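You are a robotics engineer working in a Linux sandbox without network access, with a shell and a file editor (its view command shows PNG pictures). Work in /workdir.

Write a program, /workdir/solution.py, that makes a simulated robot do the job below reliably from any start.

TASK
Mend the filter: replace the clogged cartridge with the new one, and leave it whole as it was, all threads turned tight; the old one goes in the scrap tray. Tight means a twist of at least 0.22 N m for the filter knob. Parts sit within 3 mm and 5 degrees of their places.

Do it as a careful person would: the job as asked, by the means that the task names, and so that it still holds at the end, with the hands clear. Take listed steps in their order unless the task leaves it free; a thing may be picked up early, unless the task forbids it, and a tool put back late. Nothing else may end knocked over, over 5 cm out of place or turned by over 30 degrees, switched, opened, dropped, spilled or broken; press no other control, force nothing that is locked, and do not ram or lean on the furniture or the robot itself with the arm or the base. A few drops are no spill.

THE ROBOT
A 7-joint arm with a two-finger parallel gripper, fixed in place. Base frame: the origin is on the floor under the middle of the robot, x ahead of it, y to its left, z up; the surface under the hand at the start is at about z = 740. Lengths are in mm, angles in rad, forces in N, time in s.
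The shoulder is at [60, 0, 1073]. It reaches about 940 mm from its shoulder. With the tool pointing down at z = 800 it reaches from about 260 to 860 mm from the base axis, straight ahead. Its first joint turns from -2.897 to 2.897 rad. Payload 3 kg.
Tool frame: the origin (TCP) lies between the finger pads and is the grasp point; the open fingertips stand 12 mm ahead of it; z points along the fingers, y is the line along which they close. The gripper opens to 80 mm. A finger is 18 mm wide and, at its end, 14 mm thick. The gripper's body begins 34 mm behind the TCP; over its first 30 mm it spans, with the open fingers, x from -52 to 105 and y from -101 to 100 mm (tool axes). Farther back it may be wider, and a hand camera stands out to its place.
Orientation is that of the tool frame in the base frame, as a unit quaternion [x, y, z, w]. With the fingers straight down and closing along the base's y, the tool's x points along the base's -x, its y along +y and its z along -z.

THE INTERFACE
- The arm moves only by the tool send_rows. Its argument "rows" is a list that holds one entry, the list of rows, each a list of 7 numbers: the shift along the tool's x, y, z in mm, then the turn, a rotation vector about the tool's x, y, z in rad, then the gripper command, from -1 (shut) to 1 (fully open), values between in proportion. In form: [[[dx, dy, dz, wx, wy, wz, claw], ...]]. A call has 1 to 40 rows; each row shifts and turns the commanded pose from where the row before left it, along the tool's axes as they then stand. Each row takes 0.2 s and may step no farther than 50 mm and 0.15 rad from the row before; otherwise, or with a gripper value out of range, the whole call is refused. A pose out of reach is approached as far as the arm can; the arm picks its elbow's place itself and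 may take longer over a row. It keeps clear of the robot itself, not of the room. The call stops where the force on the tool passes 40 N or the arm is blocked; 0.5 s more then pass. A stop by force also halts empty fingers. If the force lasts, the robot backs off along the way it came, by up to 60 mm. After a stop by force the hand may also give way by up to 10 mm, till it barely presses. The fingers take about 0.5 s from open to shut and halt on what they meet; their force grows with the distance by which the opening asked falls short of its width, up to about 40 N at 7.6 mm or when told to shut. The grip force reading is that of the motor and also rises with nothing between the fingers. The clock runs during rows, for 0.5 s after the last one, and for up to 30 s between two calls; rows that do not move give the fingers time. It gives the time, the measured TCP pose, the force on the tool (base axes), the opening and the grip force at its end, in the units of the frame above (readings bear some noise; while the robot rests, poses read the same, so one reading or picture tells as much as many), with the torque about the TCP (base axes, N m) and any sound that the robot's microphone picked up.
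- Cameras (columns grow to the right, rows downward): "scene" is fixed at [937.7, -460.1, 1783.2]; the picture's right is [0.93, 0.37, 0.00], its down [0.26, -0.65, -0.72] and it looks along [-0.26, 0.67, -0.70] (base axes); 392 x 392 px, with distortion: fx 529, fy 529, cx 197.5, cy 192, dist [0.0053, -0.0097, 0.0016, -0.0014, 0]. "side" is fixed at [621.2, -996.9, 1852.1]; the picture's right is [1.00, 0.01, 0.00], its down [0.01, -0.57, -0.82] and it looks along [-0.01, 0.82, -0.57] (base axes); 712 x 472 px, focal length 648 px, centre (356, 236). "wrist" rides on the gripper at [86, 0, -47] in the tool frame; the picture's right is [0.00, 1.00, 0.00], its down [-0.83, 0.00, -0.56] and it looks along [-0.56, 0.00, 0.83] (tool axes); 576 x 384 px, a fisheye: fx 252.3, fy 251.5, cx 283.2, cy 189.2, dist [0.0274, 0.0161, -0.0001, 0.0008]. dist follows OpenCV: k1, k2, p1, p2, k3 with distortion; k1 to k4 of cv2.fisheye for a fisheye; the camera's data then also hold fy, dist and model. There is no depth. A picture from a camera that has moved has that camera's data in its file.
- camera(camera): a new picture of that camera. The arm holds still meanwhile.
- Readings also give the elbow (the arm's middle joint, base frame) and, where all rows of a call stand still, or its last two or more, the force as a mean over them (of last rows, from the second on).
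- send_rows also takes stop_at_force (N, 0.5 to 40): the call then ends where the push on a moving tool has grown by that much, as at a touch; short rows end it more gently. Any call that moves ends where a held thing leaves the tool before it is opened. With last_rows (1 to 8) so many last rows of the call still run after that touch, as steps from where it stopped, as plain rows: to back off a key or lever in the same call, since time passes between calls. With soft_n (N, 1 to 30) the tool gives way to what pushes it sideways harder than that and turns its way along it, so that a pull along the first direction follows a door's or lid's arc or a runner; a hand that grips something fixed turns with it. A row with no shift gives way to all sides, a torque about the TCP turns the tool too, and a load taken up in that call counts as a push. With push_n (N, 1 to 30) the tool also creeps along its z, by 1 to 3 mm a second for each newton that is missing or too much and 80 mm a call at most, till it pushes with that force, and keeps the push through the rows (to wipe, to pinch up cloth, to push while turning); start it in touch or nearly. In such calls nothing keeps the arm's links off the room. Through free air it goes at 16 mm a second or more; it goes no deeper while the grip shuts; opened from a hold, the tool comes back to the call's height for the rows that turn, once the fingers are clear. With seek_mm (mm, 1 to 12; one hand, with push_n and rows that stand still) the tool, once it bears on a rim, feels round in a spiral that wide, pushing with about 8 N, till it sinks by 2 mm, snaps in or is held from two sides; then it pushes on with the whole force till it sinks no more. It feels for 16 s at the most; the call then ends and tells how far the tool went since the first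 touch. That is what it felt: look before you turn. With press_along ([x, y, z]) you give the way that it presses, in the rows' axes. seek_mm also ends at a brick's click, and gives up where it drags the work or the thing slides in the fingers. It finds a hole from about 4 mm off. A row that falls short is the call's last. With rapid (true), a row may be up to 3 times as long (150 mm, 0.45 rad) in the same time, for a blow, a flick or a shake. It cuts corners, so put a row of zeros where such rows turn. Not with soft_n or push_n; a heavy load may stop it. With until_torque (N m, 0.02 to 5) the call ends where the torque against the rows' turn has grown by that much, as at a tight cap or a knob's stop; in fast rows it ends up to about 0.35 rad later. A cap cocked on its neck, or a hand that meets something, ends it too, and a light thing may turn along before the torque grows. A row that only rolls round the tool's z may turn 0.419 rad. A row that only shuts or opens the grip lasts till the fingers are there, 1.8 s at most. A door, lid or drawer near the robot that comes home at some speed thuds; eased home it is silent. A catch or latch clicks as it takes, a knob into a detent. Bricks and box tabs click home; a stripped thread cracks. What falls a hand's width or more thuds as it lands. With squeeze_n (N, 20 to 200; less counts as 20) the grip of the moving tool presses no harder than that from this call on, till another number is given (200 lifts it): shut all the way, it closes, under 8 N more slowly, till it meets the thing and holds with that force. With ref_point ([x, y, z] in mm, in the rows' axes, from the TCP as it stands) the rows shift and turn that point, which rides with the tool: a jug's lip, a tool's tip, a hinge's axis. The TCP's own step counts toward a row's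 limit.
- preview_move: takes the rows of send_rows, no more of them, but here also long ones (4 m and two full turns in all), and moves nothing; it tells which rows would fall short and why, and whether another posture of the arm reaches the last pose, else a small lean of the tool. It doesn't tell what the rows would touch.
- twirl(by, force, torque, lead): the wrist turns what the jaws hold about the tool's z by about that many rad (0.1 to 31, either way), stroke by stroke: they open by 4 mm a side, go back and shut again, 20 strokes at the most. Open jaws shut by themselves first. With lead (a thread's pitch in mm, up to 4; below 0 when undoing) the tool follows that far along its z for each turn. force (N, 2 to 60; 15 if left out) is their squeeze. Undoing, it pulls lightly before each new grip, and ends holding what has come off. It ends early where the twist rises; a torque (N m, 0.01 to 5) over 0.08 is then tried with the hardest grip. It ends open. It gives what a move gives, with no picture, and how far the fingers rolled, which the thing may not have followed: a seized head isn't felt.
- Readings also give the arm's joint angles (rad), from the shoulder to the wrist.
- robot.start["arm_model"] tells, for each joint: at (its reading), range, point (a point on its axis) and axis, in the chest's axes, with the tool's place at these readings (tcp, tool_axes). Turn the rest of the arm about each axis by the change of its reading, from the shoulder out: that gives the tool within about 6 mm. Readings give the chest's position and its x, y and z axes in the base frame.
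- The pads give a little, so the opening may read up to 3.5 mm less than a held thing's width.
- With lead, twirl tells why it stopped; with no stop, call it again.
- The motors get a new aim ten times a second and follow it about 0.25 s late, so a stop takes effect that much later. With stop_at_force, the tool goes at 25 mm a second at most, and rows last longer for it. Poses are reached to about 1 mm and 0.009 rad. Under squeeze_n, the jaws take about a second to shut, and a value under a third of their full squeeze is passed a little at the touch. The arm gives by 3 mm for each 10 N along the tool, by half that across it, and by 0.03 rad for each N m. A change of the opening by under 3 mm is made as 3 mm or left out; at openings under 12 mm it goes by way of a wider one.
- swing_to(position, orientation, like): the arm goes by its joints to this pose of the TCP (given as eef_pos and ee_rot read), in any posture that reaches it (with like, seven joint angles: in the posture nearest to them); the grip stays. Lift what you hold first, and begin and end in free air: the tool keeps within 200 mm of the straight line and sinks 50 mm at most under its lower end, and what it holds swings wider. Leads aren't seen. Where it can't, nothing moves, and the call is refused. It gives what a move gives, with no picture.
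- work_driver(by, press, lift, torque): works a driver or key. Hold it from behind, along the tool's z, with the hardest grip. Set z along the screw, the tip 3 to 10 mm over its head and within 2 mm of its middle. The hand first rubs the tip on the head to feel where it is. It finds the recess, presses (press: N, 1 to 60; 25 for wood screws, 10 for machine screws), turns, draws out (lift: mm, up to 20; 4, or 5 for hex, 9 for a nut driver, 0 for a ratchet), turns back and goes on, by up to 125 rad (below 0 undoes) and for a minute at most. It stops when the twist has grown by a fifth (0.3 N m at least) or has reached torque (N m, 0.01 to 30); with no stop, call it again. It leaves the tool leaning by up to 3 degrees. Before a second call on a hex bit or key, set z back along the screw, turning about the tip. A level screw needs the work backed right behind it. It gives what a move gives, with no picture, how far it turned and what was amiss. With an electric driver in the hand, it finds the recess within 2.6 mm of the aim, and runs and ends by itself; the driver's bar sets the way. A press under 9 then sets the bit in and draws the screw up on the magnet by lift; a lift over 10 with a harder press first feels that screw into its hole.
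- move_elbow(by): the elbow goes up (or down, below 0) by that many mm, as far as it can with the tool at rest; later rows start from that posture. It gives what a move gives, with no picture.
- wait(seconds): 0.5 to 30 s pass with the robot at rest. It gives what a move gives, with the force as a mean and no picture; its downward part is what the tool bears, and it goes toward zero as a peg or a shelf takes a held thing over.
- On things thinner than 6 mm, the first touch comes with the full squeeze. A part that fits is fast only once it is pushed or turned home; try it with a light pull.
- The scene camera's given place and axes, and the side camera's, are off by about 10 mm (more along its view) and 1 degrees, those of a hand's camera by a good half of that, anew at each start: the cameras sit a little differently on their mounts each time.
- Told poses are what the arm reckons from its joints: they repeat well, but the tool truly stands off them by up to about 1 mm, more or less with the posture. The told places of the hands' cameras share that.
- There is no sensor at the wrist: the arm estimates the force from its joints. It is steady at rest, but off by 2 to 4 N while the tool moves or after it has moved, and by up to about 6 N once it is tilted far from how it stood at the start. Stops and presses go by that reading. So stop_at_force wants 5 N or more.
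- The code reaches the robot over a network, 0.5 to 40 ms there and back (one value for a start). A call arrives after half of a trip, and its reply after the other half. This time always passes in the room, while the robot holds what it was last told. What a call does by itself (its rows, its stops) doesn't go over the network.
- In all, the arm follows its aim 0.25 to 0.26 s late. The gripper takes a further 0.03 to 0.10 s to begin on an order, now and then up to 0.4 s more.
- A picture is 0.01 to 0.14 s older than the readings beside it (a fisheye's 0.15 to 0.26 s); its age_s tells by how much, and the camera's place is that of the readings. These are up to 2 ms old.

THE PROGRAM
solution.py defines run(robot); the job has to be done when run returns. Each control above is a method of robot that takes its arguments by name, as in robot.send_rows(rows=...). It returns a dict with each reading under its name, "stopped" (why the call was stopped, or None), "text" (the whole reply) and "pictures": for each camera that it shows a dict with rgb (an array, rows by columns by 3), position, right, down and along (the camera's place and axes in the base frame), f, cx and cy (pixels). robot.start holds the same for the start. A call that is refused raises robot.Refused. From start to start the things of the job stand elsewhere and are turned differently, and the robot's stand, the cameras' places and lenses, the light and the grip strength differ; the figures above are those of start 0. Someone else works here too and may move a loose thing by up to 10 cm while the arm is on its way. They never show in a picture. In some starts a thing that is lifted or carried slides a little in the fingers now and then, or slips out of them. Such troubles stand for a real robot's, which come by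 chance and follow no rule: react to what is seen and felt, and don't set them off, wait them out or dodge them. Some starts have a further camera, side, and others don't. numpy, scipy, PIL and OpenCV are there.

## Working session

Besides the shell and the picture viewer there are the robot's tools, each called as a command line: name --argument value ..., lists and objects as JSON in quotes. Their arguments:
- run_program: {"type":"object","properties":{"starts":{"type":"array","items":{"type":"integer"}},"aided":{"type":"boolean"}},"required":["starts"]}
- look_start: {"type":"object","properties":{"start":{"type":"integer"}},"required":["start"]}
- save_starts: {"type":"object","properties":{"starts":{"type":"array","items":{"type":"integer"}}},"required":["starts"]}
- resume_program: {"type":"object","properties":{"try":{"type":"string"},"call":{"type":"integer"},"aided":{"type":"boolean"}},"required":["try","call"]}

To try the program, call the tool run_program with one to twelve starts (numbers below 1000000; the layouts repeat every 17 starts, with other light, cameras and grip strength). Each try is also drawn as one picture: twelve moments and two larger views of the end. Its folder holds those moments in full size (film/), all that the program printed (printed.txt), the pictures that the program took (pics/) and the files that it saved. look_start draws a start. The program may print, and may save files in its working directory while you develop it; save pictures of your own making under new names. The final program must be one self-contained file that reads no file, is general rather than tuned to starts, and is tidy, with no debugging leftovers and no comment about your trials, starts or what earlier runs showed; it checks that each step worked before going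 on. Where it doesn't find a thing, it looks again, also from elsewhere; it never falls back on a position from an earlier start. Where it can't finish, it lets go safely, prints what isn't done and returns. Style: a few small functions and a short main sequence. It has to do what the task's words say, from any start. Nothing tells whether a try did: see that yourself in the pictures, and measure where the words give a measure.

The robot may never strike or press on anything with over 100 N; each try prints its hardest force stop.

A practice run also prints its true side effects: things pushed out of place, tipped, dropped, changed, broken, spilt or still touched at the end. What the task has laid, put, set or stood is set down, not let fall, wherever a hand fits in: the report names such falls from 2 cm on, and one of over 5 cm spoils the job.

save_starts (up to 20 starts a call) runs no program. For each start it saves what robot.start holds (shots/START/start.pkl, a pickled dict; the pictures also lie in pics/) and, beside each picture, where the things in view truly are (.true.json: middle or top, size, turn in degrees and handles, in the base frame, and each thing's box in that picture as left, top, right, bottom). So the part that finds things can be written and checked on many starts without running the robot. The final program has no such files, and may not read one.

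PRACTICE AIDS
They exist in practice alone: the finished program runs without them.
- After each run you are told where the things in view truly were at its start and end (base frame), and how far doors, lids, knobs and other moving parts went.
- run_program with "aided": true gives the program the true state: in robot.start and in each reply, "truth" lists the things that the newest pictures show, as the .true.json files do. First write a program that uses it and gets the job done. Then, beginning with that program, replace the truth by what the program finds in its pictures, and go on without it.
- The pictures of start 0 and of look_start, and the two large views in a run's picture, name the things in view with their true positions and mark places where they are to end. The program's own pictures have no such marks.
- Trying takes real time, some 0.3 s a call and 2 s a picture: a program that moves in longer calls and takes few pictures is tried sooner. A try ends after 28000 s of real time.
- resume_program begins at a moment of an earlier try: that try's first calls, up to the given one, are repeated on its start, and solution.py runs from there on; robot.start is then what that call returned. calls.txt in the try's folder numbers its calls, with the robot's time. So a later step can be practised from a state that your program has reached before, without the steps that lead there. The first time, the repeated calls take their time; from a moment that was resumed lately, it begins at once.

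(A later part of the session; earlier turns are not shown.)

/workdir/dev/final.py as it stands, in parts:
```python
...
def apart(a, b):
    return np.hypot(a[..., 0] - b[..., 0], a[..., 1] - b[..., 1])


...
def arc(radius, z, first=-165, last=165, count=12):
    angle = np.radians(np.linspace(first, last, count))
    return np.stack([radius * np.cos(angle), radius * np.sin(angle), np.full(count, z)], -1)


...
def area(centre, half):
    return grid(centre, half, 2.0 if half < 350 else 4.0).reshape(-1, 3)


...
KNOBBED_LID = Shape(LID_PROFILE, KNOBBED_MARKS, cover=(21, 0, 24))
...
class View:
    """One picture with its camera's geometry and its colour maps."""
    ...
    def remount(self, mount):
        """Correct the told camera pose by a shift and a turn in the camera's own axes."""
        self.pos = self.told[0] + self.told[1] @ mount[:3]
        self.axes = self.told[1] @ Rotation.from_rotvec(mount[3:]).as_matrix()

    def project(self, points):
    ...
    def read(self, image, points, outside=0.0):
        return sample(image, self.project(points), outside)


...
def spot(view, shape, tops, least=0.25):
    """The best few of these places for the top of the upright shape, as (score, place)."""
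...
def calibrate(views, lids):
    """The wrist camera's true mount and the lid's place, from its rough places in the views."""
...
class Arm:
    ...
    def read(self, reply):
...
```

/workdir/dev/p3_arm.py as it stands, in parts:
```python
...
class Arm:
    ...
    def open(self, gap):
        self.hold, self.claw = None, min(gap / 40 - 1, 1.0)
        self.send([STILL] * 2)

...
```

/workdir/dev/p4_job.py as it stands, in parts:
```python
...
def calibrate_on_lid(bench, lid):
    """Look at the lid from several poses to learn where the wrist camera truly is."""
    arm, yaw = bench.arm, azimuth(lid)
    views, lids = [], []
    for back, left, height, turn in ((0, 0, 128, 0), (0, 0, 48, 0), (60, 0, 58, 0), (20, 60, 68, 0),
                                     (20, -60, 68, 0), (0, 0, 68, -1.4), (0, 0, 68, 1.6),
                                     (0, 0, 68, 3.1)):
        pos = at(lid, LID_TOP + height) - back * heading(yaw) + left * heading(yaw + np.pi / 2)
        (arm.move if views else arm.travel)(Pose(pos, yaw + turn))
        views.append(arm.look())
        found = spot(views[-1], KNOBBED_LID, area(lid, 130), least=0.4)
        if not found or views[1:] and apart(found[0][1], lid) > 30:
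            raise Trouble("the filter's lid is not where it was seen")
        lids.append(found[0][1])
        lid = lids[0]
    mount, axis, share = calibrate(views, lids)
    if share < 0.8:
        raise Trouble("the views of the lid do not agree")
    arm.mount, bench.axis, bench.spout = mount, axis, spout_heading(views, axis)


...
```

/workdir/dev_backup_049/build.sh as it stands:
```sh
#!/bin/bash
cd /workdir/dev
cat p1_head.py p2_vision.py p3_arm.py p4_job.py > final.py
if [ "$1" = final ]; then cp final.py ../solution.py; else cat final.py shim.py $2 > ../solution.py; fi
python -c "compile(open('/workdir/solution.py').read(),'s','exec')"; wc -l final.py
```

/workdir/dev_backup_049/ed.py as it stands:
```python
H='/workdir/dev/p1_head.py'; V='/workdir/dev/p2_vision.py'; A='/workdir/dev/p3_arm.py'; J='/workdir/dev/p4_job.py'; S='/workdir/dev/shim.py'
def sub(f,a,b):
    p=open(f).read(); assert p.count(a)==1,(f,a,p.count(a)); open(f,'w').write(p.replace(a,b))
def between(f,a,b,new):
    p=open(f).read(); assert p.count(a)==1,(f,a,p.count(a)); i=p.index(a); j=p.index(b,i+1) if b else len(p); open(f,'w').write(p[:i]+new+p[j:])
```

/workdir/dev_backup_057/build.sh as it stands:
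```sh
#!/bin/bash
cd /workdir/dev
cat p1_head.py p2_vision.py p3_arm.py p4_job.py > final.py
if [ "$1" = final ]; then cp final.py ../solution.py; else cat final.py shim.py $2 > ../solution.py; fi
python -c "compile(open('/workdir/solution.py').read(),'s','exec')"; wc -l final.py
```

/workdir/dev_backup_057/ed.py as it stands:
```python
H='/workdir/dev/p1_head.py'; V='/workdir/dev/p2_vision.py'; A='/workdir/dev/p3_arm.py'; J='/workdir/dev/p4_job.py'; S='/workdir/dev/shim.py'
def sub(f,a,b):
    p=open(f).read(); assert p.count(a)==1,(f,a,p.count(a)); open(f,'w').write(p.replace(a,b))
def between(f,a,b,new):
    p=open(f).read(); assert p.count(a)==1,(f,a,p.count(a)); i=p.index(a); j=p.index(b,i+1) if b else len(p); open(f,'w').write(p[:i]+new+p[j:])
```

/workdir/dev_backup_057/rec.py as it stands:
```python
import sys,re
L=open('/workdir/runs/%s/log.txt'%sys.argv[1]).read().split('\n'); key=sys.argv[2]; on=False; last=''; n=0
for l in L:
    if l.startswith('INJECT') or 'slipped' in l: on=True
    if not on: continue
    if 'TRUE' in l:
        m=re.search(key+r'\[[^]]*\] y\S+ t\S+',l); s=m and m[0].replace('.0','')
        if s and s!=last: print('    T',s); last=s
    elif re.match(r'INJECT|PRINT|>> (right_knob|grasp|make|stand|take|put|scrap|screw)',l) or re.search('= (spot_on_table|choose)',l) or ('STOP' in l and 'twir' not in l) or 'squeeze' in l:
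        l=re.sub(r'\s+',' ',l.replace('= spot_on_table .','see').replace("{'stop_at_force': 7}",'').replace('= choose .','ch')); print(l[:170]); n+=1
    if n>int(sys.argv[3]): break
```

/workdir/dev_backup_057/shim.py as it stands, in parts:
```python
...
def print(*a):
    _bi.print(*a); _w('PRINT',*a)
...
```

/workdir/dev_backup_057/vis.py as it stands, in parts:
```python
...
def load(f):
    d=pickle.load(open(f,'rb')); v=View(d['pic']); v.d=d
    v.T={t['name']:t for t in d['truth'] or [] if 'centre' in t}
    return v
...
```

```bash
cd /workdir/dev && head -40 /workdir/runs/058_start120004/log.txt | cut -c1-220; python - <<'E'
import glob,cv2,numpy as np,pickle
fs=sorted(glob.glob('/workdir/runs/058_start120004/c0*.pkl'))
ds=[pickle.load(open(f,'rb')) for f in fs[:12]]
ims=[d['pic']['rgb'][...,::-1] for d in ds if d['pic']['rgb'].shape[1]==576][:6]
while len(ims)<6: ims.append(0*ims[0])
cv2.imwrite('v.png',np.vstack([np.hstack(ims[:3]),np.hstack(ims[3:])]))
print(fs[:12])
E
```

```text
PLAN {('new cartridge', 1): 0.5480703702595031}
>> survey .
  #1 send 2r [0. 0. 0.] c1.00  t0.9 [277.6, 429.6, 1063.6] F [0.0, -0.1, 0.0] Tz 0.02 gap 80.2  
  #2 camera scene
     TRUE N[588.0, 543.0, 789.0] y37.0 t0 H[385.0, 548.0, 818.0] y-45.0 t0 K[385.0, 548.0, 883.0] y-45.0 t0 O[385.0, 548.0, 813.0] y-45.0 t0 T[144.0, 606.0, 752.0] y-21.0 t0
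  #3 camera side
     TRUE N[588.0, 543.0, 789.0] y37.0 t0 H[385.0, 548.0, 818.0] y-45.0 t0 K[385.0, 548.0, 883.0] y-45.0 t0 O[385.0, 548.0, 813.0] y-45.0 t0 T[144.0, 606.0, 752.0] y-21.0 t0
  #4 send 14r [ -3.4 -37.4 -66.4] c1.00  t4.5 [298.3, 396.5, 1130.0] F [-0.2, -0.1, 0.6] Tz -0.12 gap 80.2  
  #5 camera wrist
     TRUE N[588.0, 543.0, 789.0] y37.0 t0 H[385.0, 548.0, 818.0] y-45.0 t0 K[385.0, 548.0, 883.0] y-45.0 t0 O[385.0, 548.0, 813.0] y-45.0 t0
  #6 send 11r [-197.4    0.1  122.4] c1.00  t7.3 [399.8, 565.7, 1007.0] F [0.2, -0.7, 1.0] Tz 0.04 gap 80.2  
  #7 send 4r [-0.4 -0.   7. ] c1.00  t8.6 [400.0, 565.9, 1000.0] F [0.4, 0.1, 1.1] Tz -0.01 gap 80.2  
  #8 camera wrist
     TRUE N[588.0, 543.0, 789.0] y37.0 t0 H[385.0, 548.0, 818.0] y-45.0 t0 K[385.0, 548.0, 883.0] y-45.0 t0 O[385.0, 548.0, 813.0] y-45.0 t0 T[144.0, 606.0, 752.0] y-21.0 t0
  #9 send 6r [ 7.1  0.5 80. ] c1.00  t10.4 [395.9, 560.1, 920.3] F [0.7, -0.1, 1.4] Tz -0.02 gap 80.2  
  #10 camera wrist
     TRUE N[588.0, 543.0, 789.0] y37.0 t0 H[385.0, 548.0, 818.0] y-45.0 t0 K[385.0, 548.0, 883.0] y-45.0 t0 O[385.0, 548.0, 813.0] y-45.0 t0 T[144.0, 606.0, 752.0] y-21.0 t0
  #11 send 6r [60.  -0.4 -9.7] c1.00  t12.2 [365.5, 508.6, 929.2] F [0.6, -0.1, 1.3] Tz -0.02 gap 80.2  
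  #12 camera wrist
     TRUE N[588.0, 543.0, 789.0] y37.0 t0 H[385.0, 548.0, 818.0] y-45.0 t0 K[385.0, 548.0, 883.0] y-45.0 t0 O[385.0, 548.0, 813.0] y-45.0 t0 T[144.0, 606.0, 752.0] y-21.0 t0
  #13 send 6r [-39.8  60.3 -10.9] c1.00  t14.0 [333.7, 573.6, 940.4] F [1.4, -0.8, 1.0] Tz -0.05 gap 80.2  
  #14 camera wrist
     TRUE N[588.0, 543.0, 789.0] y37.0 t0 H[385.0, 548.0, 818.0] y-45.0 t0 K[385.0, 548.0, 883.0] y-45.0 t0 O[385.0, 548.0, 813.0] y-45.0 t0 T[144.0, 606.0, 752.0] y-21.0 t0
  #15 send 8r [  -0.3 -120.4    0.5] c1.00  t16.2 [437.5, 512.1, 939.7] F [-0.3, -0.2, 0.1] Tz -0.07 gap 80.2  
  #16 camera wrist
     TRUE N[588.0, 543.0, 789.0] y37.0 t0 H[385.0, 548.0, 818.0] y-45.0 t0 K[385.0, 548.0, 883.0] y-45.0 t0 O[385.0, 548.0, 813.0] y-45.0 t0 T[144.0, 606.0, 752.0] y-21.0 t0
  #17 send 18r [19.3 55.1 -0.4] c1.00  t20.4 [396.5, 560.1, 939.7] F [1.1, -1.4, 0.7] Tz -0.05 gap 80.2  
  #18 camera wrist
     TRUE N[588.0, 543.0, 789.0] y37.0 t0 H[385.0, 548.0, 818.0] y-45.0 t0 K[385.0, 548.0, 883.0] y-45.0 t0 O[385.0, 548.0, 813.0] y-45.0 t0 T[144.0, 606.0, 752.0] y-21.0 t0
  #19 send 33r [ 0.2  0.3 -0.3] c1.00  t27.6 [396.0, 560.1, 940.1] F [0.4, -0.2, 1.2] Tz -0.14 gap 80.2  
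  #20 camera wrist
     TRUE N[588.0, 543.0, 789.0] y37.0 t0 H[385.0, 548.0, 818.0] y-45.0 t0 K[385.0, 548.0, 883.0] y-45.0 t0 O[385.0, 548.0, 813.0] y-45.0 t0 T[144.0, 606.0, 752.0] y-21.0 t0
  #21 send 19r [-0.   0.1  0.1] c1.00  t32.0 [396.5, 560.1, 940.1] F [-0.3, 0.1, -0.2] Tz -0.05 gap 80.2  
  #22 camera wrist
     TRUE N[588.0, 543.0, 789.0] y37.0 t0 H[385.0, 548.0, 818.0] y-45.0 t0 K[385.0, 548.0, 883.0] y-45.0 t0 O[385.0, 548.0, 813.0] y-45.0 t0 T[144.0, 606.0, 752.0] y-21.0 t0
PRINT Trying to find the parts: the filter's lid is not where it was seen
>> free_hand .
  #23 send 6r [  0.1  -0.2 -67.9] c1.00  t33.7 [396.4, 560.0, 1007.4] F [0.1, -0.6, 0.9] Tz -0.05 gap 80.2  
>> survey .
  #24 send 2r [0. 0. 0.] c1.00  t34.6 [396.4, 560.0, 1007.4] F [0.2, -0.5, 0.9] Tz -0.04 gap 80.2  
['/workdir/runs/058_start120004/c002.pkl', '/workdir/runs/058_start120004/c003.pkl', '/workdir/runs/058_start120004/c005.pkl', '/workdir/runs/058_start120004/c008.pkl', '/workdir/runs/058_start120004/c010.pkl', '/workdir/runs/058_start120004/c012.pkl', '/workdir/runs/058_start120004/c014.pkl', '/workdir/runs/058_start120004/c016.pkl', '/workdir/runs/058_start120004/c018.pkl', '/workdir/runs/058_start120004/c020.pkl', '/workdir/runs/058_start120004/c022.pkl', '/workdir/runs/058_start120004/c025.pkl']
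```

View /workdir/dev/v.png

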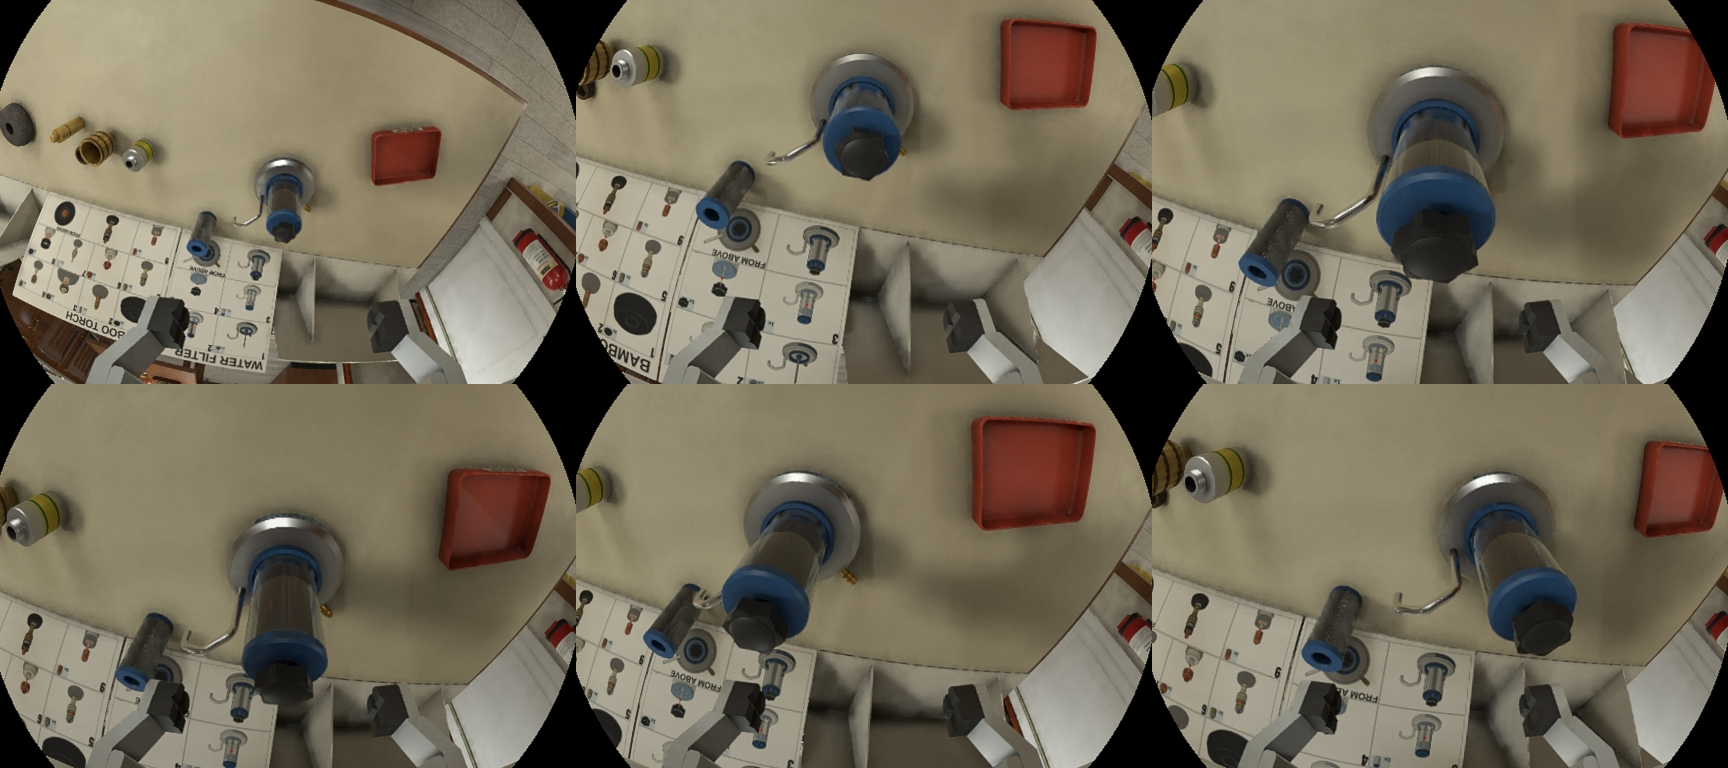

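```bash
cd /workdir/dev && cat > t60.py <<'E'
exec(open('final.py').read())
import pickle,glob
ims=[]
for n in (5,8,10,12,14,16,18,20,22):
    d=pickle.load(open('/workdir/runs/058_start120004/c%03d.pkl'%n,'rb')); v=View(d['pic'])
    f=spot(v,KNOBBED_LID,area(np.array([396,560,872.]),130),least=0.1)
    print(n,[(round(s,2),p) for s,p in f])
    if n>=18:
        im=cv2.resize(d['pic']['rgb'][...,::-1].copy(),None,fx=1.5,fy=1.5)
        for p in ([385,548,872],[396,560,872]):
            for q in v.project(np.array(p)+arc(29,0,0,350,36)): cv2.circle(im,tuple((q*1.5).astype(int)),1,(0,0,255) if p[0]<390 else (0,255,0),-1)
        ims.append(im)
cv2.imwrite('v.png',np.vstack([np.hstack(ims[:2]),np.hstack([ims[2],0*ims[2]])]))
E
python t60.py; grep -n "PRINT\|camera wrist" /workdir/runs/058_start120004/log.txt | awk '{printf "%s ", ($0 ~ /PRINT/)?"|":"c"}'
```

```text
5 [(np.float64(0.99), array([362., 504., 872.])), (np.float64(0.95), array([400., 566., 872.])), (np.float64(0.28), array([362., 590., 872.])), (np.float64(0.28), array([440., 546., 872.]))]
8 [(np.float64(1.0), array([396., 560., 872.])), (np.float64(0.34), array([354., 578., 872.])), (np.float64(0.34), array([424., 524., 872.])), (np.float64(0.31), array([440., 546., 872.]))]
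10 [(np.float64(1.0), array([394., 562., 872.])), (np.float64(0.37), array([358., 582., 872.])), (np.float64(0.37), array([434., 534., 872.])), (np.float64(0.26), array([518., 562., 872.]))]
12 [(np.float64(1.0), array([400., 570., 872.])), (np.float64(0.43), array([362., 510., 872.])), (np.float64(0.34), array([364., 592., 872.])), (np.float64(0.29), array([436., 544., 872.]))]
14 [(np.float64(1.0), array([400., 558., 872.])), (np.float64(0.42), array([352., 540., 872.])), (np.float64(0.35), array([422., 522., 872.])), (np.float64(0.3), array([376., 598., 872.]))]
16 [(np.float64(1.0), array([394., 568., 872.])), (np.float64(0.49), array([396., 514., 872.])), (np.float64(0.37), array([438., 564., 872.])), (np.float64(0.31), array([350., 564., 872.]))]
18 [(np.float64(0.91), array([398., 538., 872.])), (np.float64(0.3), array([420., 582., 872.])), (np.float64(0.25), array([390., 582., 872.])), (np.float64(0.24), array([352., 602., 872.]))]
20 [(np.float64(1.0), array([368., 560., 872.])), (np.float64(0.31), array([358., 516., 872.])), (np.float64(0.3), array([416., 548., 872.])), (np.float64(0.3), array([394., 600., 872.]))]
22 [(np.float64(0.94), array([376., 534., 872.])), (np.float64(0.45), array([404., 572., 872.])), (np.float64(0.29), array([338., 564., 872.])), (np.float64(0.25), array([398., 520., 872.]))]
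c c c c c c c c c | c c c c c c c c c | c c c c c c c c c | c c c c c c c c c | c c c c c c c c c | c c c c c c c c c | c c c c c c c c c | c c c c c c c c c | c c c c c c c c c | c c c c c c c c c | | 
```

View /workdir/dev/v.png

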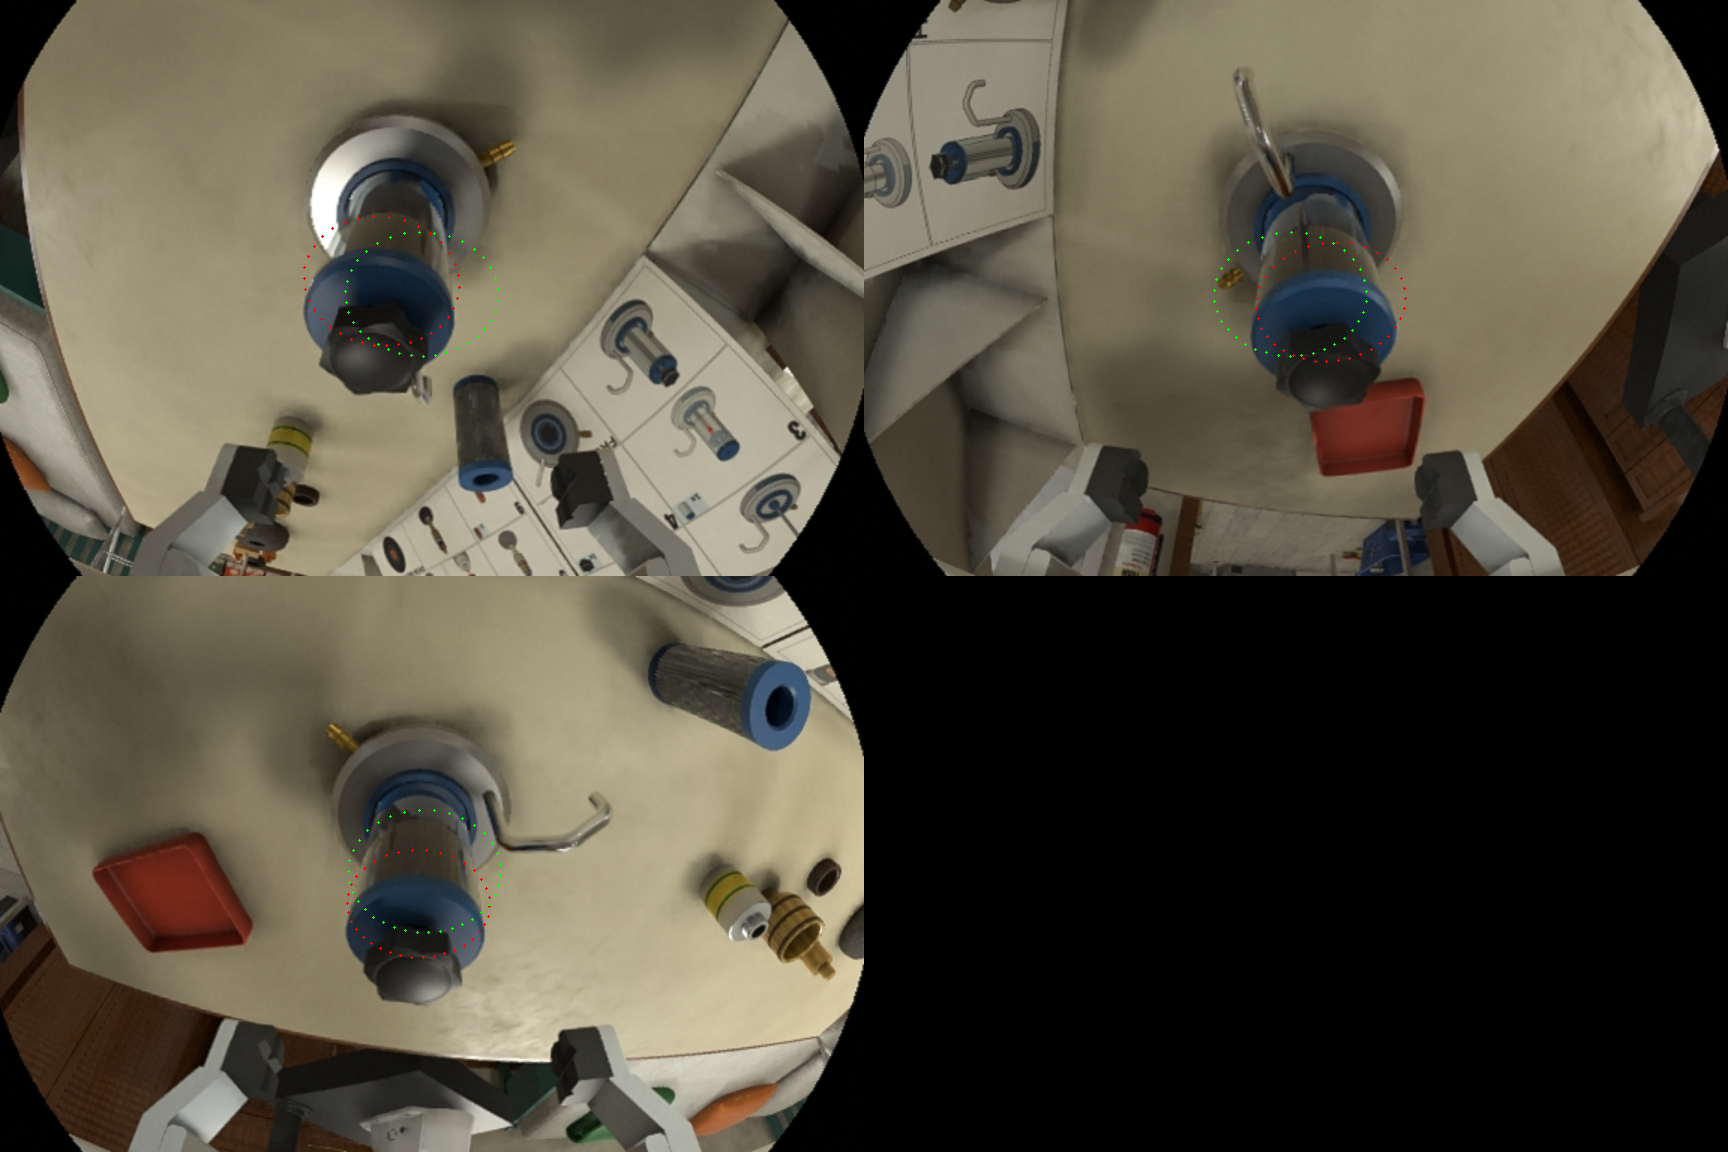

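```bash
cd /workdir/dev && cat > t61.py <<'E'
import glob,pickle,numpy as np,re
np.set_printoptions(precision=2,suppress=True,linewidth=200)
M={}
for d in sorted(glob.glob('/workdir/runs/0[3-5]*_start*')):
    fs=sorted(glob.glob(d+'/c*.pkl'))
    if len(fs)<15: continue
    m=pickle.load(open(fs[-1],'rb')).get('mount')
    if m is not None and np.any(m): M[d.split('start')[1]]=m
A=np.array(list(M.values())); A[:,3:]*=57.3
print(len(A)); print('std',A.std(0)); print('max',np.abs(A).max(0)); print('mean',A.mean(0))
for k in np.argsort(-np.linalg.norm(A[:,:3],axis=1))[:6]: print(list(M)[k],A[k])
E
python t61.py
cat > t62.py <<'E'
exec(open('final.py').read())
import pickle
np.set_printoptions(precision=2,suppress=True,linewidth=200)
pics=[pickle.load(open('/workdir/runs/058_start120004/c%03d.pkl'%n,'rb'))['pic'] for n in (8,10,12,14,16,18,20,22)]
rng=np.random.default_rng(0)
for k in range(8):
    e=np.r_[rng.normal(0,[5,5,8]),rng.normal(0,0.012,3)]*(k>0)
    views=[]
    for p in pics:
        v=View(p); v.remount(e); v.told=(v.pos,v.axes); views.append(v)
    lids=[spot(v,KNOBBED_LID,area(np.array([396,560,872.]),130),least=0.4) for v in views]
    sc=[round(l[0][0],2) for l in lids]; lids=[l[0][1] for l in lids]
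    m,a,s=calibrate(views,lids)
    print(np.r_[m[:3],m[3:]*57.3],a,round(s,2),'spread',max(apart(l,lids[0]) for l in lids).round(),min(sc))
E
python t62.py
```

```text
56
std [3.69 3.32 7.32 0.35 0.38 0.38]
max [ 9.66  7.5  17.6   0.86  0.89  1.51]
mean [-0.24  0.96 -0.29  0.07  0.12 -0.04]
81009 [ -4.3   -2.64 -17.6    0.42  -0.11   0.29]
81003 [ -9.66  -6.22 -13.45   0.56  -0.01   0.22]
81006 [ -3.06   1.41 -15.49   0.3    0.04  -0.61]
102000 [ 1.33  5.98 14.29  0.07  0.36 -0.09]
70014 [  4.44  -3.33 -13.29   0.09   0.26   0.05]
102006 [  8.53   3.48 -10.95   0.2   -0.4    0.18]
[  1.68 -11.23  -1.79   0.91   0.15  -0.55] [385.71 548.13 872.  ] 0.99 spread 33.0 0.91
[ -4.81 -16.02   3.63   1.78   0.58  -0.58] [385.71 548.13 872.  ] 0.99 spread 52.0 0.86
[ 13.4  -10.15   8.     1.41   0.52  -0.34] [385.71 548.13 872.  ] 0.99 spread 48.0 0.86
[ -0.44 -16.44  -0.49  -0.03   0.6   -0.8 ] [385.71 548.13 872.  ] 0.99 spread 42.0 0.92
[ -2.83 -11.74   4.04   1.54   0.46  -0.7 ] [385.71 548.13 872.  ] 0.99 spread 39.0 0.86
[  6.68 -10.21  -0.44   0.54  -0.    -0.79] [385.71 548.13 872.  ] 0.99 spread 32.0 0.93
[  4.64 -10.8   -7.95  -0.12   1.    -1.6 ] [385.71 548.13 872.  ] 0.99 spread 26.0 0.91
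[ -5.34 -15.    -4.06   1.13  -0.86  -1.89] [385.71 548.13 872.  ] 0.99 spread 47.0 0.92
```

```bash
cd /workdir/dev && python - <<'E'
from ed import *
sub(J,'''apart(found[0][1], lid) > 30:''','''apart(found[0][1], lid) > 80:''')
E
./build.sh dev; python rec.py 058_start120005 N 8 | cut -c1-200; cat t14.py | head -40; ls /workdir/runs/058_start120005/*.st | tail -25 | xargs -n1 basename | tr '\n' ' '; ls /workdir/runs/058_start120005/*.pkl | tail -25 | xargs -n1 basename | tr '\n' ' '
```

```text
1447 final.py
INJECT drop new cartridge 1 at [ 592.5 -479.2 993.4] bottom 161.35357877347326
PRINT Trying to fit the new cartridge: the new cartridge slipped out of the fingers
>> put_on . new cartridge
    T N[705, -583, 761] y175 t90
 see new cartridge . -> ([ 692.75 -627.97 762. ],[-0.28 -0.96 0. ]) 
 see new cartridge . -> ([ 700.62 -630.75 762. ],[-0.04 -1. -0. ]) 
PRINT Trying to fit the new cartridge: there is no room for the hand with the new cartridge
>> make_room . new cartridge
>> put_on . new cartridge
 see new cartridge . -> ([ 700.71 -630.45 762. ],[-0.05 -1. -0. ]) 
exec(open('/workdir/dev/t0.py').read())
import re
_sl=spot_lying
def spot_lying(*a):
    global S; r=_sl(*a); S=r[0]; return r
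class R: pass
def restore(f):
    d=pickle.load(open(f,'rb')); b=Bench(None)
    for k,p in d['parts'].items(): getattr(b,k).__dict__.update(p)
    b.stack=[getattr(b,k) for k in d['stack']]; b.axis,b.spout,b.tray=d['axis'],d['spout'],d['tray']
    b.table=TableMap.__new__(TableMap); b.table.__dict__.update(d['table']); return b
if __name__=='__main__':
  for d in sorted(glob.glob('/workdir/runs/018*')):
    t=open(d+'/log.txt').read()
    for n in re.findall(r'#(\d+) camera',t[t.find('EXP'):]) if 'EXP' in t else []:
        v=ld(d+'/c%03d.pkl'%int(n)); k=v.TT.get('filter knob'); b=restore(sorted(glob.glob(d+'/state*'))[-1]); S=0
        b.knob.up=0*UP; b.stack=[b.old,b.housing]; b.knob.top=b.axis
        r=spot_on_table(b,b.knob,v)
        print(d.split('_')[1],n,'z%.0f'%(v.pos[2]-740),k and (k['centre'],k['tilt']),'->',r and ((r[0]-(r[1] if r[1].any() else UP)*11).round(),r[1]),'%.2f'%S)
state113.st state114.st state116.st state119.st state120.st state122.st state125.st state126.st state128.st state131.st state132.st state134.st state137.st state138.st state140.st state143.st state144.st state146.st state149.st state150.st state152.st state155.st state156.st state158.st state161.st c072.pkl c074.pkl c078.pkl c085.pkl c092.pkl c094.pkl c099.pkl c109.pkl c113.pkl c116.pkl c119.pkl c122.pkl c125.pkl c128.pkl c131.pkl c134.pkl c137.pkl c140.pkl c143.pkl c146.pkl c149.pkl c152.pkl c155.pkl c158.pkl c161.pkl 
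```

```bash
cd /workdir/dev && python - <<'E'
import glob,cv2,numpy as np,pickle
ims=[pickle.load(open('/workdir/runs/058_start120005/c%03d.pkl'%n,'rb'))['pic']['rgb'][...,::-1] for n in (99,109,113,116)]
cv2.imwrite('v.png',np.vstack([np.hstack(ims[:2]),np.hstack(ims[2:])]))
E
grep -n "INJECT" -B12 /workdir/runs/058_start120005/log.txt | cut -c1-250
```

```text
170-  #97 send 25r [ 30.8   0.5 116.3] c0.65 {'stop_at_force': 7} t365.2 [648.3, -583.1, 886.5] F [1.6, 0.5, -0.7] Tz 0.08 gap 66.0  
171-  #98 send 4r [ 1.   0.4 -1.8] c0.65  t366.5 [647.5, -581.7, 888.3] F [0.8, 0.0, -0.8] Tz 0.02 gap 66.0  
172-  #99 camera wrist
173-     TRUE N[648.0, -582.0, 789.0] y177.0 t0 H[510.0, -575.0, 794.0] y-90.0 t0 K[458.0, -355.0, 751.0] y-83.0 t0 O[513.0, -149.0, 793.0] y-90.0 t0
174-   = spot_on_table . new cartridge . -> ([ 648.26 -582.36  838.  ],[0. 0. 1.]) 
175-  #100 send 4r [ 4.6  0.3 20.8] c0.65  t368.0 [648.6, -582.2, 867.0] F [0.6, 0.9, -1.0] Tz 0.15 gap 66.0  
176-  #101 send 12r [ 9.1 -0.5 33.8] c0.65 {'stop_at_force': 7} t371.0 [648.8, -582.3, 832.1] F [1.1, 0.2, -0.6] Tz 0.22 gap 66.0  
177->> grasp . new cartridge
178-  #102 send 2r [0. 0. 0.] c-1.00 {'squeeze_n': 30} t372.6 [648.9, -582.1, 832.0] F [1.1, -0.1, -0.5] Tz 0.15 gap 43.8  
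179->> put_on_rod .
180-   = choose . new cartridge . -> (Pose([ 610.4 -435.1  856. ] yaw-az -16 tilt 15)) 
181-  #103 send 27r [  70.6   14.3 -185.8] c-1.00  t378.6 [592.5, -479.2, 993.4] F [-0.2, 0.5, -0.9] Tz 0.0 gap 43.8  
182:INJECT drop new cartridge 1 at [ 592.5 -479.2  993.4] bottom 161.35357877347326
```

View /workdir/dev/v.png

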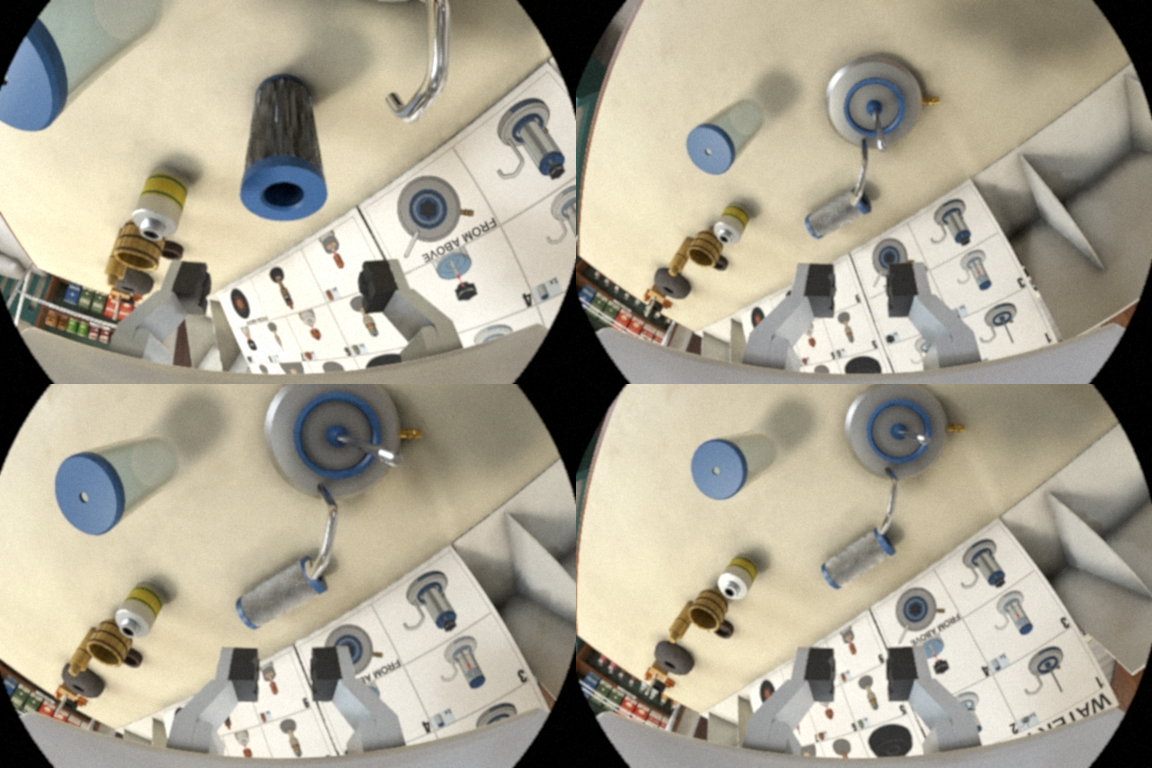

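```bash
cd /workdir/dev && cat > t63.py <<'E'
import glob,re,collections
seen=collections.OrderedDict(); starts=set()
for d in sorted(glob.glob('/workdir/runs/0*_start*')):
    try: L=open(d+'/log.txt').read().split('\n')
    except: continue
    if not any('>> survey' in l for l in L[:5]): continue
    s=d.split('start')[1]; 
    if any('>> tighten' in l for l in L): starts.add(s)
    inj=False
    for i,l in enumerate(L):
        if l.startswith('INJECT'): inj=True
        if l.startswith('PRINT') and 'slipped' in l:
            if not inj:
                p=[x for x in L[max(0,i-3):i] if ' send ' in x]
                print(d.split('/')[-1],l.split(':')[1][:30],re.sub(r'\s+',' ',p[-1])[:150] if p else '')
            inj=False
print(len(starts))
E
python t63.py
```

```text
011_start0  the housing slipped out of th  #61 send 11r [ 0.3 0. -142.3] c-1.00 t270.7 [703.6, 296.8, 963.6] F [0.7, 0.7, -1.2] Tz 0.01 gap 33.2 STOP stopped in row 7: the held thing left the 
011_start0  the new cartridge slipped out  #113 send 13r [ -14.7 -0. -171.9] c-1.00 t345.5 [815.3, 219.4, 904.7] F [-1.5, -0.2, -0.5] Tz 0.28 gap 4.4 STOP stopped in row 5: the held thing left
012_start8  the new cartridge slipped out  #88 send 15r [ -74.9 -0. -159.3] c-1.00 t329.4 [916.0, 78.2, 902.2] F [-2.0, -0.6, -1.9] Tz 0.07 gap 26.2 STOP stopped in row 5: the held thing left 
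013_start6  the knob slipped out of the f  #41 send 11r [ 0.9 0.1 -107.8] c-1.00 t243.4 [773.0, 228.7, 981.8] F [-0.1, 0.3, -0.7] Tz -0.07 gap 10.7 STOP stopped in row 7: the held thing left t
014_start18  the knob slipped out of the f  #41 send 40r [29.7 80.1 0.2] c-1.00 t247.5 [414.0, 363.3, 1008.2] F [-0.8, 0.6, -0.3] Tz 0.19 gap 0.0 STOP stopped in row 40: the held thing left the
014_start19  the knob slipped out of the f  #44 send 40r [ -0.2 -0.2 197.3] c-1.00 {'stop_at_force': 7} t259.9 [433.4, -499.6, 811.6] F [1.2, 0.2, 0.3] Tz 0.08 gap 0.0 STOP stopped in row 40: t
014_start19  the new cartridge slipped out  #99 send 29r [-41.2 106.5 -4.8] c-1.00 t373.8 [640.7, -552.9, 1009.4] F [-0.4, -1.1, 0.1] Tz 0.01 gap 0.0 STOP stopped in row 6: the held thing left 
014_start19  the new cartridge slipped out  #111 send 15r [ 31.1 0. -173.3] c-1.00 t402.8 [647.7, -557.8, 910.5] F [0.9, -0.3, -1.6] Tz -0.09 gap 0.0 STOP stopped in row 6: the held thing left 
014_start20  the knob slipped out of the f  #43 send 40r [64.2 61.3 0.4] c-1.00 t247.0 [712.9, -9.3, 1007.8] F [0.1, 0.3, -0.6] Tz 0.14 gap 0.0 STOP stopped in row 39: the held thing left the t
014_start20  the housing slipped out of th  #57 send 10r [175. 97.9 -0.8] c-1.00 t270.6 [578.3, 203.7, 1007.8] F [0.4, -0.4, -1.1] Tz 0.03 gap 0.0 STOP stopped in row 9: the held thing left the
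014_start23  the new cartridge slipped out  #96 send 15r [ -0.4 -0. -175.8] c-1.00 t370.6 [740.9, 54.2, 923.7] F [0.0, 1.0, -2.3] Tz 0.05 gap 12.9 STOP stopped in row 7: the held thing left the
014_start25  the knob slipped out of the f  #45 send 7r [-0.7 -0. 34.5] c-1.00 {'stop_at_force': 7} t258.3 [745.4, 19.4, 785.1] F [0.2, -0.6, -0.6] Tz 0.13 gap 13.1 STOP stopped in row 6: the h
014_start6  the housing slipped out of th  #125 send 15r [ -57.9 -0.1 -157.5] c-1.00 t430.8 [897.3, -103.5, 924.3] F [-0.8, 0.9, -1.3] Tz 0.02 gap 28.7 STOP stopped in row 7: the held thing le
017_start18  the clogged cartridge slipped  #76 send 40r [ 83.8 115.1 -16.3] c-1.00 t314.8 [385.9, 547.0, 911.5] F [0.0, -1.1, -0.4] Tz -0.03 gap 12.0 STOP stopped in row 5: the held thing left
017_start23  the housing slipped out of th  #57 send 40r [ 27.8 -116.5 -79.9] c-1.00 t281.5 [775.0, 229.2, 925.0] F [-0.5, 1.0, -0.3] Tz 0.04 gap 27.3 STOP stopped in row 6: the held thing left
017_start25  the new cartridge slipped out  #96 send 39r [ 2.6 -138.7 -176.4] c-1.00 t365.2 [912.6, 78.8, 913.3] F [-1.0, -1.1, -0.7] Tz -0.04 gap 13.9 STOP stopped in row 8: the held thing lef
017_start8  the knob slipped out of the f  #133 send 36r [-154.6 70.1 -161.6] c-1.00 t468.3 [715.0, 125.1, 830.4] F [-1.6, -0.3, 2.1] Tz 0.04 gap 5.2 STOP stopped in row 14: the held thing lef
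017_start8  the knob slipped out of the f  #146 send 31r [-118.2 53.1 -161. ] c-1.00 t493.7 [706.3, 117.5, 805.8] F [0.4, 1.7, -1.8] Tz 0.05 gap 21.2 STOP stopped in row 5: the held thing left
021_start17  the knob slipped out of the f  #175 send 40r [ -67.6 203.9 -161. ] c-1.00 t541.5 [684.3, 156.3, 854.7] F [-0.8, -1.6, -0.1] Tz -0.09 gap 0.0 STOP stopped in row 18: the held thing 
023_start1010  the housing slipped out of th  #124 send 37r [ -89.4 141.1 -160.6] c-1.00 t424.6 [673.3, 203.2, 886.9] F [1.4, 1.0, -1.1] Tz 0.09 gap 28.0 STOP stopped in row 13: the held thing le
023_start606  the new cartridge slipped out  #98 send 40r [ 65.6 133.4 -160.6] c-1.00 t364.8 [663.0, 146.9, 873.8] F [0.3, 1.6, -1.6] Tz -0.15 gap 21.7 STOP stopped in row 4: the held thing left
023_start909  the new cartridge slipped out  #98 send 39r [ -25.6 149.1 -165.5] c-1.00 t362.2 [914.0, 78.4, 887.6] F [0.1, -1.2, -0.8] Tz 0.1 gap 0.0 STOP stopped in row 5: the held thing left t
023_start909  the knob slipped out of the f  #154 send 38r [-114.1 127.8 -160.5] c-1.00 t483.8 [749.4, 79.4, 778.5] F [0.6, -1.5, 0.0] Tz -0.05 gap 0.0 STOP stopped in row 9: the held thing left
028_start5001  the new cartridge slipped out  #98 send 40r [ -67.3 -69.1 -165.3] c-1.00 t374.5 [899.9, 18.2, 872.5] F [1.4, 1.1, -1.1] Tz 0.04 gap 23.8 STOP stopped in row 4: the held thing left 
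028_start5001  the new cartridge slipped out  #112 send 40r [ -58.5 -59.6 -192.9] c-1.00 t412.0 [877.9, 42.5, 946.6] F [-0.6, -0.1, -2.0] Tz -0.11 gap 23.4 STOP stopped in row 15: the held thing 
028_start5001  the housing slipped out of th  #164 send 39r [ -37.1 165.8 -161. ] c-1.00 t532.9 [752.0, 58.8, 887.9] F [0.7, 0.8, -0.6] Tz 0.07 gap 29.0 STOP stopped in row 14: the held thing lef
028_start5004  the housing slipped out of th  #60 send 40r [ 28.1 -118.2 -82.1] c-1.00 t292.4 [773.3, 230.0, 915.1] F [-2.3, -2.9, -2.5] Tz -0.02 gap 30.4 STOP stopped in row 4: the held thing le
028_start5004  the housing slipped out of th  #74 send 40r [ 49.3 -113.5 -81.8] c-1.00 t314.2 [774.2, 229.5, 927.2] F [0.9, 0.8, -2.3] Tz -0.08 gap 40.2 STOP stopped in row 5: the held thing left
029_start5011  the clogged cartridge slipped  #79 send 40r [109.8 96.8 -7.2] c-1.00 t315.0 [739.2, 265.1, 919.5] F [0.5, 1.0, 0.6] Tz -0.2 gap 0.0 STOP stopped in row 5: the held thing left the t
029_start5011  the new cartridge slipped out  #114 send 40r [ 55.1 153.9 -58.7] c-1.00 t380.6 [745.6, 25.8, 898.4] F [0.4, 0.5, 0.3] Tz -0.13 gap 0.0 STOP stopped in row 6: the held thing left th
029_start70001  the new cartridge slipped out  #100 send 40r [ 168.1 80.3 -162.1] c-1.00 t366.4 [622.4, 303.6, 946.6] F [-2.2, -2.0, -0.3] Tz 0.19 gap 0.0 STOP stopped in row 18: the held thing le
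029_start70001  the new cartridge slipped out  #118 send 40r [ -64. 35.4 -111.6] c-1.00 t406.5 [663.2, 146.1, 807.5] F [-0.1, -1.0, -1.8] Tz 0.09 gap 0.0 STOP stopped in row 4: the held thing left
029_start70003  the clogged cartridge slipped  #79 send 40r [ 95.3 127.4 -28.3] c-1.00 t326.7 [227.5, 584.3, 893.2] F [0.5, 0.2, 1.9] Tz 0.03 gap 22.8 STOP stopped in row 40: the held thing left t
029_start70005  the new cartridge slipped out  #100 send 40r [ 68.3 95.6 -161.1] c-1.00 t367.3 [807.8, 122.7, 918.4] F [-0.5, 0.4, 0.7] Tz -0.07 gap 0.0 STOP stopped in row 8: the held thing left 
029_start70005  the new cartridge slipped out  #113 send 40r [ 108.5 48.2 -160.5] c-1.00 t391.2 [808.1, 122.3, 894.7] F [-0.5, 0.8, 0.1] Tz -0.15 gap 0.0 STOP stopped in row 6: the held thing left
029_start70005  the knob slipped out of the f  #218 send 39r [-168.9 32.6 -160.4] c-1.00 t629.0 [668.0, 222.0, 851.8] F [-0.2, 1.0, -0.1] Tz -0.1 gap 0.0 STOP stopped in row 21: the held thing lef
029_start70007  the knob slipped out of the f  #41 send 36r [-152.8 -75.1 136.4] c-1.00 t240.5 [368.1, 517.7, 917.7] F [-0.5, 0.5, -1.2] Tz -0.1 gap 15.6 STOP stopped in row 7: the held thing left
029_start70009  the clogged cartridge slipped  #80 send 40r [ 56.3 157.5 -48. ] c-1.00 t328.1 [687.0, 292.2, 947.1] F [0.4, 0.9, 0.4] Tz 0.0 gap 23.7 STOP stopped in row 37: the held thing left th
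047_start70007  the knob slipped out of the f  #41 send 36r [-165.5 26.3 138. ] c-1.00 t249.8 [385.6, 484.6, 906.2] F [-0.1, 0.4, -1.2] Tz 0.02 gap 9.8 STOP stopped in row 11: the held thing left 
047_start70007  the knob slipped out of the f  #80 send 28r [-63.2 -0.6 53.4] c-1.00 {'stop_at_force': 7} t353.4 [436.8, 385.1, 798.0] F [0.3, -0.9, -3.2] Tz 0.03 gap 17.4 STOP stopped in row 10: 
047_start70007  the knob slipped out of the f  #98 send 24r [ 52.4 53.8 -56.3] c-1.00 t395.8 [453.2, 319.0, 822.0] F [0.6, -0.4, -3.8] Tz -0.14 gap 14.6 STOP stopped in row 17: the held thing left
047_start70020  the knob slipped out of the f  #146 send 37r [-142.4 96.4 -160.6] c-1.00 t486.9 [387.5, 503.7, 834.3] F [-1.2, -1.8, -1.1] Tz -0.07 gap 20.2 STOP stopped in row 16: the held thing 
049_start81005  the new cartridge slipped out  #102 send 35r [ -7.3 135.8 -161. ] c-1.00 t381.0 [815.5, 222.0, 878.7] F [0.9, 0.2, 0.0] Tz -0.11 gap 17.0 STOP stopped in row 5: the held thing left
049_start81007  the clogged cartridge slipped  #80 send 40r [126.9 79.3 -3.5] c-1.00 t324.4 [561.4, -294.7, 870.8] F [0.4, -1.1, 1.2] Tz 0.27 gap 0.0 STOP stopped in row 40: the held thing left th
049_start81009  the clogged cartridge slipped  #84 send 40r [ 71.8 132. -7. ] c-1.00 t337.6 [704.5, 300.3, 912.1] F [-0.6, -0.1, -3.4] Tz 0.08 gap 22.6 STOP stopped in row 5: the held thing left t
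049_start81009  the new cartridge slipped out  #119 send 37r [ -92.2 -32.6 -205.4] c-1.00 t414.1 [818.0, 273.8, 954.9] F [1.4, -0.3, -2.3] Tz 0.13 gap 9.6 STOP stopped in row 15: the held thing le
049_start81011  the new cartridge slipped out  #102 send 40r [ 36.9 139.6 -161. ] c-1.00 t381.9 [741.5, 54.2, 905.7] F [-1.0, 0.3, -2.3] Tz -0.02 gap 0.0 STOP stopped in row 7: the held thing left
050_start70001  the new cartridge slipped out  #100 send 40r [ 116.2 121.4 -149. ] c-1.00 t365.8 [567.6, 255.3, 855.1] F [-2.0, -1.3, -1.0] Tz 0.22 gap 0.0 STOP stopped in row 13: the held thing l
050_start81005  the housing slipped out of th  #60 send 40r [ 69.5 -137.5 9.6] c-1.00 t286.6 [703.5, 302.1, 919.4] F [-0.8, 0.1, 0.1] Tz -0.1 gap 35.8 STOP stopped in row 4: the held thing left th
050_start81009  the clogged cartridge slipped  #84 send 40r [ 75.6 137.4 -7.1] c-1.00 t352.9 [704.2, 300.2, 907.0] F [-0.8, -0.4, -1.8] Tz -0.02 gap 22.4 STOP stopped in row 4: the held thing left
050_start92001  the housing slipped out of th  #58 send 40r [ 95.1 -93.6 -4.5] c-1.00 t274.5 [384.3, 611.1, 921.6] F [-0.7, 0.4, -0.6] Tz 0.06 gap 4.8 STOP stopped in row 5: the held thing left th
051_start102000  the new cartridge slipped out  #124 send 40r [-18.2 25. -97.5] c-1.00 t425.2 [800.1, 115.1, 840.3] F [1.7, -0.5, -1.4] Tz 0.04 gap 20.0 STOP stopped in row 7: the held thing left t
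051_start102007  the clogged cartridge slipped  #80 send 40r [ 16.5 155.6 -7.3] c-1.00 t322.5 [704.2, 301.0, 909.6] F [0.1, -0.1, -0.6] Tz 0.01 gap 25.4 STOP stopped in row 4: the held thing left t
051_start102008  the clogged cartridge slipped  #79 send 40r [ 76.5 137.9 -7. ] c-1.00 t321.4 [809.9, 195.0, 912.4] F [-3.4, 1.2, 1.1] Tz 0.01 gap 18.4 STOP stopped in row 5: the held thing left th
051_start102008  the housing slipped out of th  #185 send 40r [-188.4 12.6 -160.4] c-1.00 t542.7 [743.6, 173.8, 980.3] F [-2.5, 1.0, -0.5] Tz 0.0 gap 32.0 STOP stopped in row 28: the held thing lef
051_start102008  the housing slipped out of th  #252 send 40r [-176.1 -67. -161.3] c-1.00 t687.3 [698.2, 157.0, 870.1] F [-2.7, 0.5, 0.6] Tz 0.1 gap 32.2 STOP stopped in row 13: the held thing left
051_start102010  the knob slipped out of the f  #181 send 39r [ -97.2 67.5 -161. ] c-1.00 t557.3 [646.0, 123.2, 778.9] F [2.2, -0.3, 0.7] Tz 0.04 gap 10.0 STOP stopped in row 13: the held thing lef
057_start102008  the new cartridge slipped out  #129 send 26r [-21.2 26.5 -21.5] c-1.00 t427.6 [763.7, -74.0, 856.8] F [0.5, -1.3, 0.0] Tz 0.08 gap 8.5 STOP stopped in row 10: the held thing left t
057_start102010  the new cartridge slipped out  #133 send 40r [-35.9 -15.5 -71.4] c-1.00 t440.6 [725.8, 27.8, 819.2] F [1.8, 0.7, -1.7] Tz -0.06 gap 23.3 STOP stopped in row 6: the held thing left 
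057_start102010  the new cartridge slipped out  #169 send 40r [-40.1 9.1 -79. ] c-1.00 t525.8 [724.0, 48.1, 851.7] F [1.9, -1.2, -1.3] Tz 0.04 gap 8.1 STOP stopped in row 40: the held thing left th
057_start110021  the new cartridge slipped out  #142 send 24r [-60.7 62.9 -94.2] c-1.00 t472.3 [605.8, 415.4, 857.5] F [0.5, 0.8, 0.2] Tz 0.02 gap 16.7 STOP stopped in row 19: the held thing left t
057_start110025  the new cartridge slipped out  #105 send 40r [132.4 13.4 -83.6] c-1.00 t366.2 [587.8, 544.1, 923.3] F [-1.1, 1.0, -0.9] Tz 0.02 gap 0.0 STOP stopped in row 8: the held thing left t
057_start110025  the new cartridge slipped out  #145 send 40r [-33.4 253.6 -93.3] c-1.00 t444.9 [460.6, 268.6, 854.1] F [0.4, -0.5, -0.9] Tz 0.09 gap 0.0 STOP stopped in row 4: the held thing left 
058_start120002  the new cartridge slipped out  #128 send 13r [-33.3 0.9 19.7] c-1.00 {'stop_at_force': 7} t429.0 [762.8, 89.5, 831.0] F [-1.1, 4.1, -0.6] Tz 0.08 gap 34.5 STOP stopped in row 11: t
110
```

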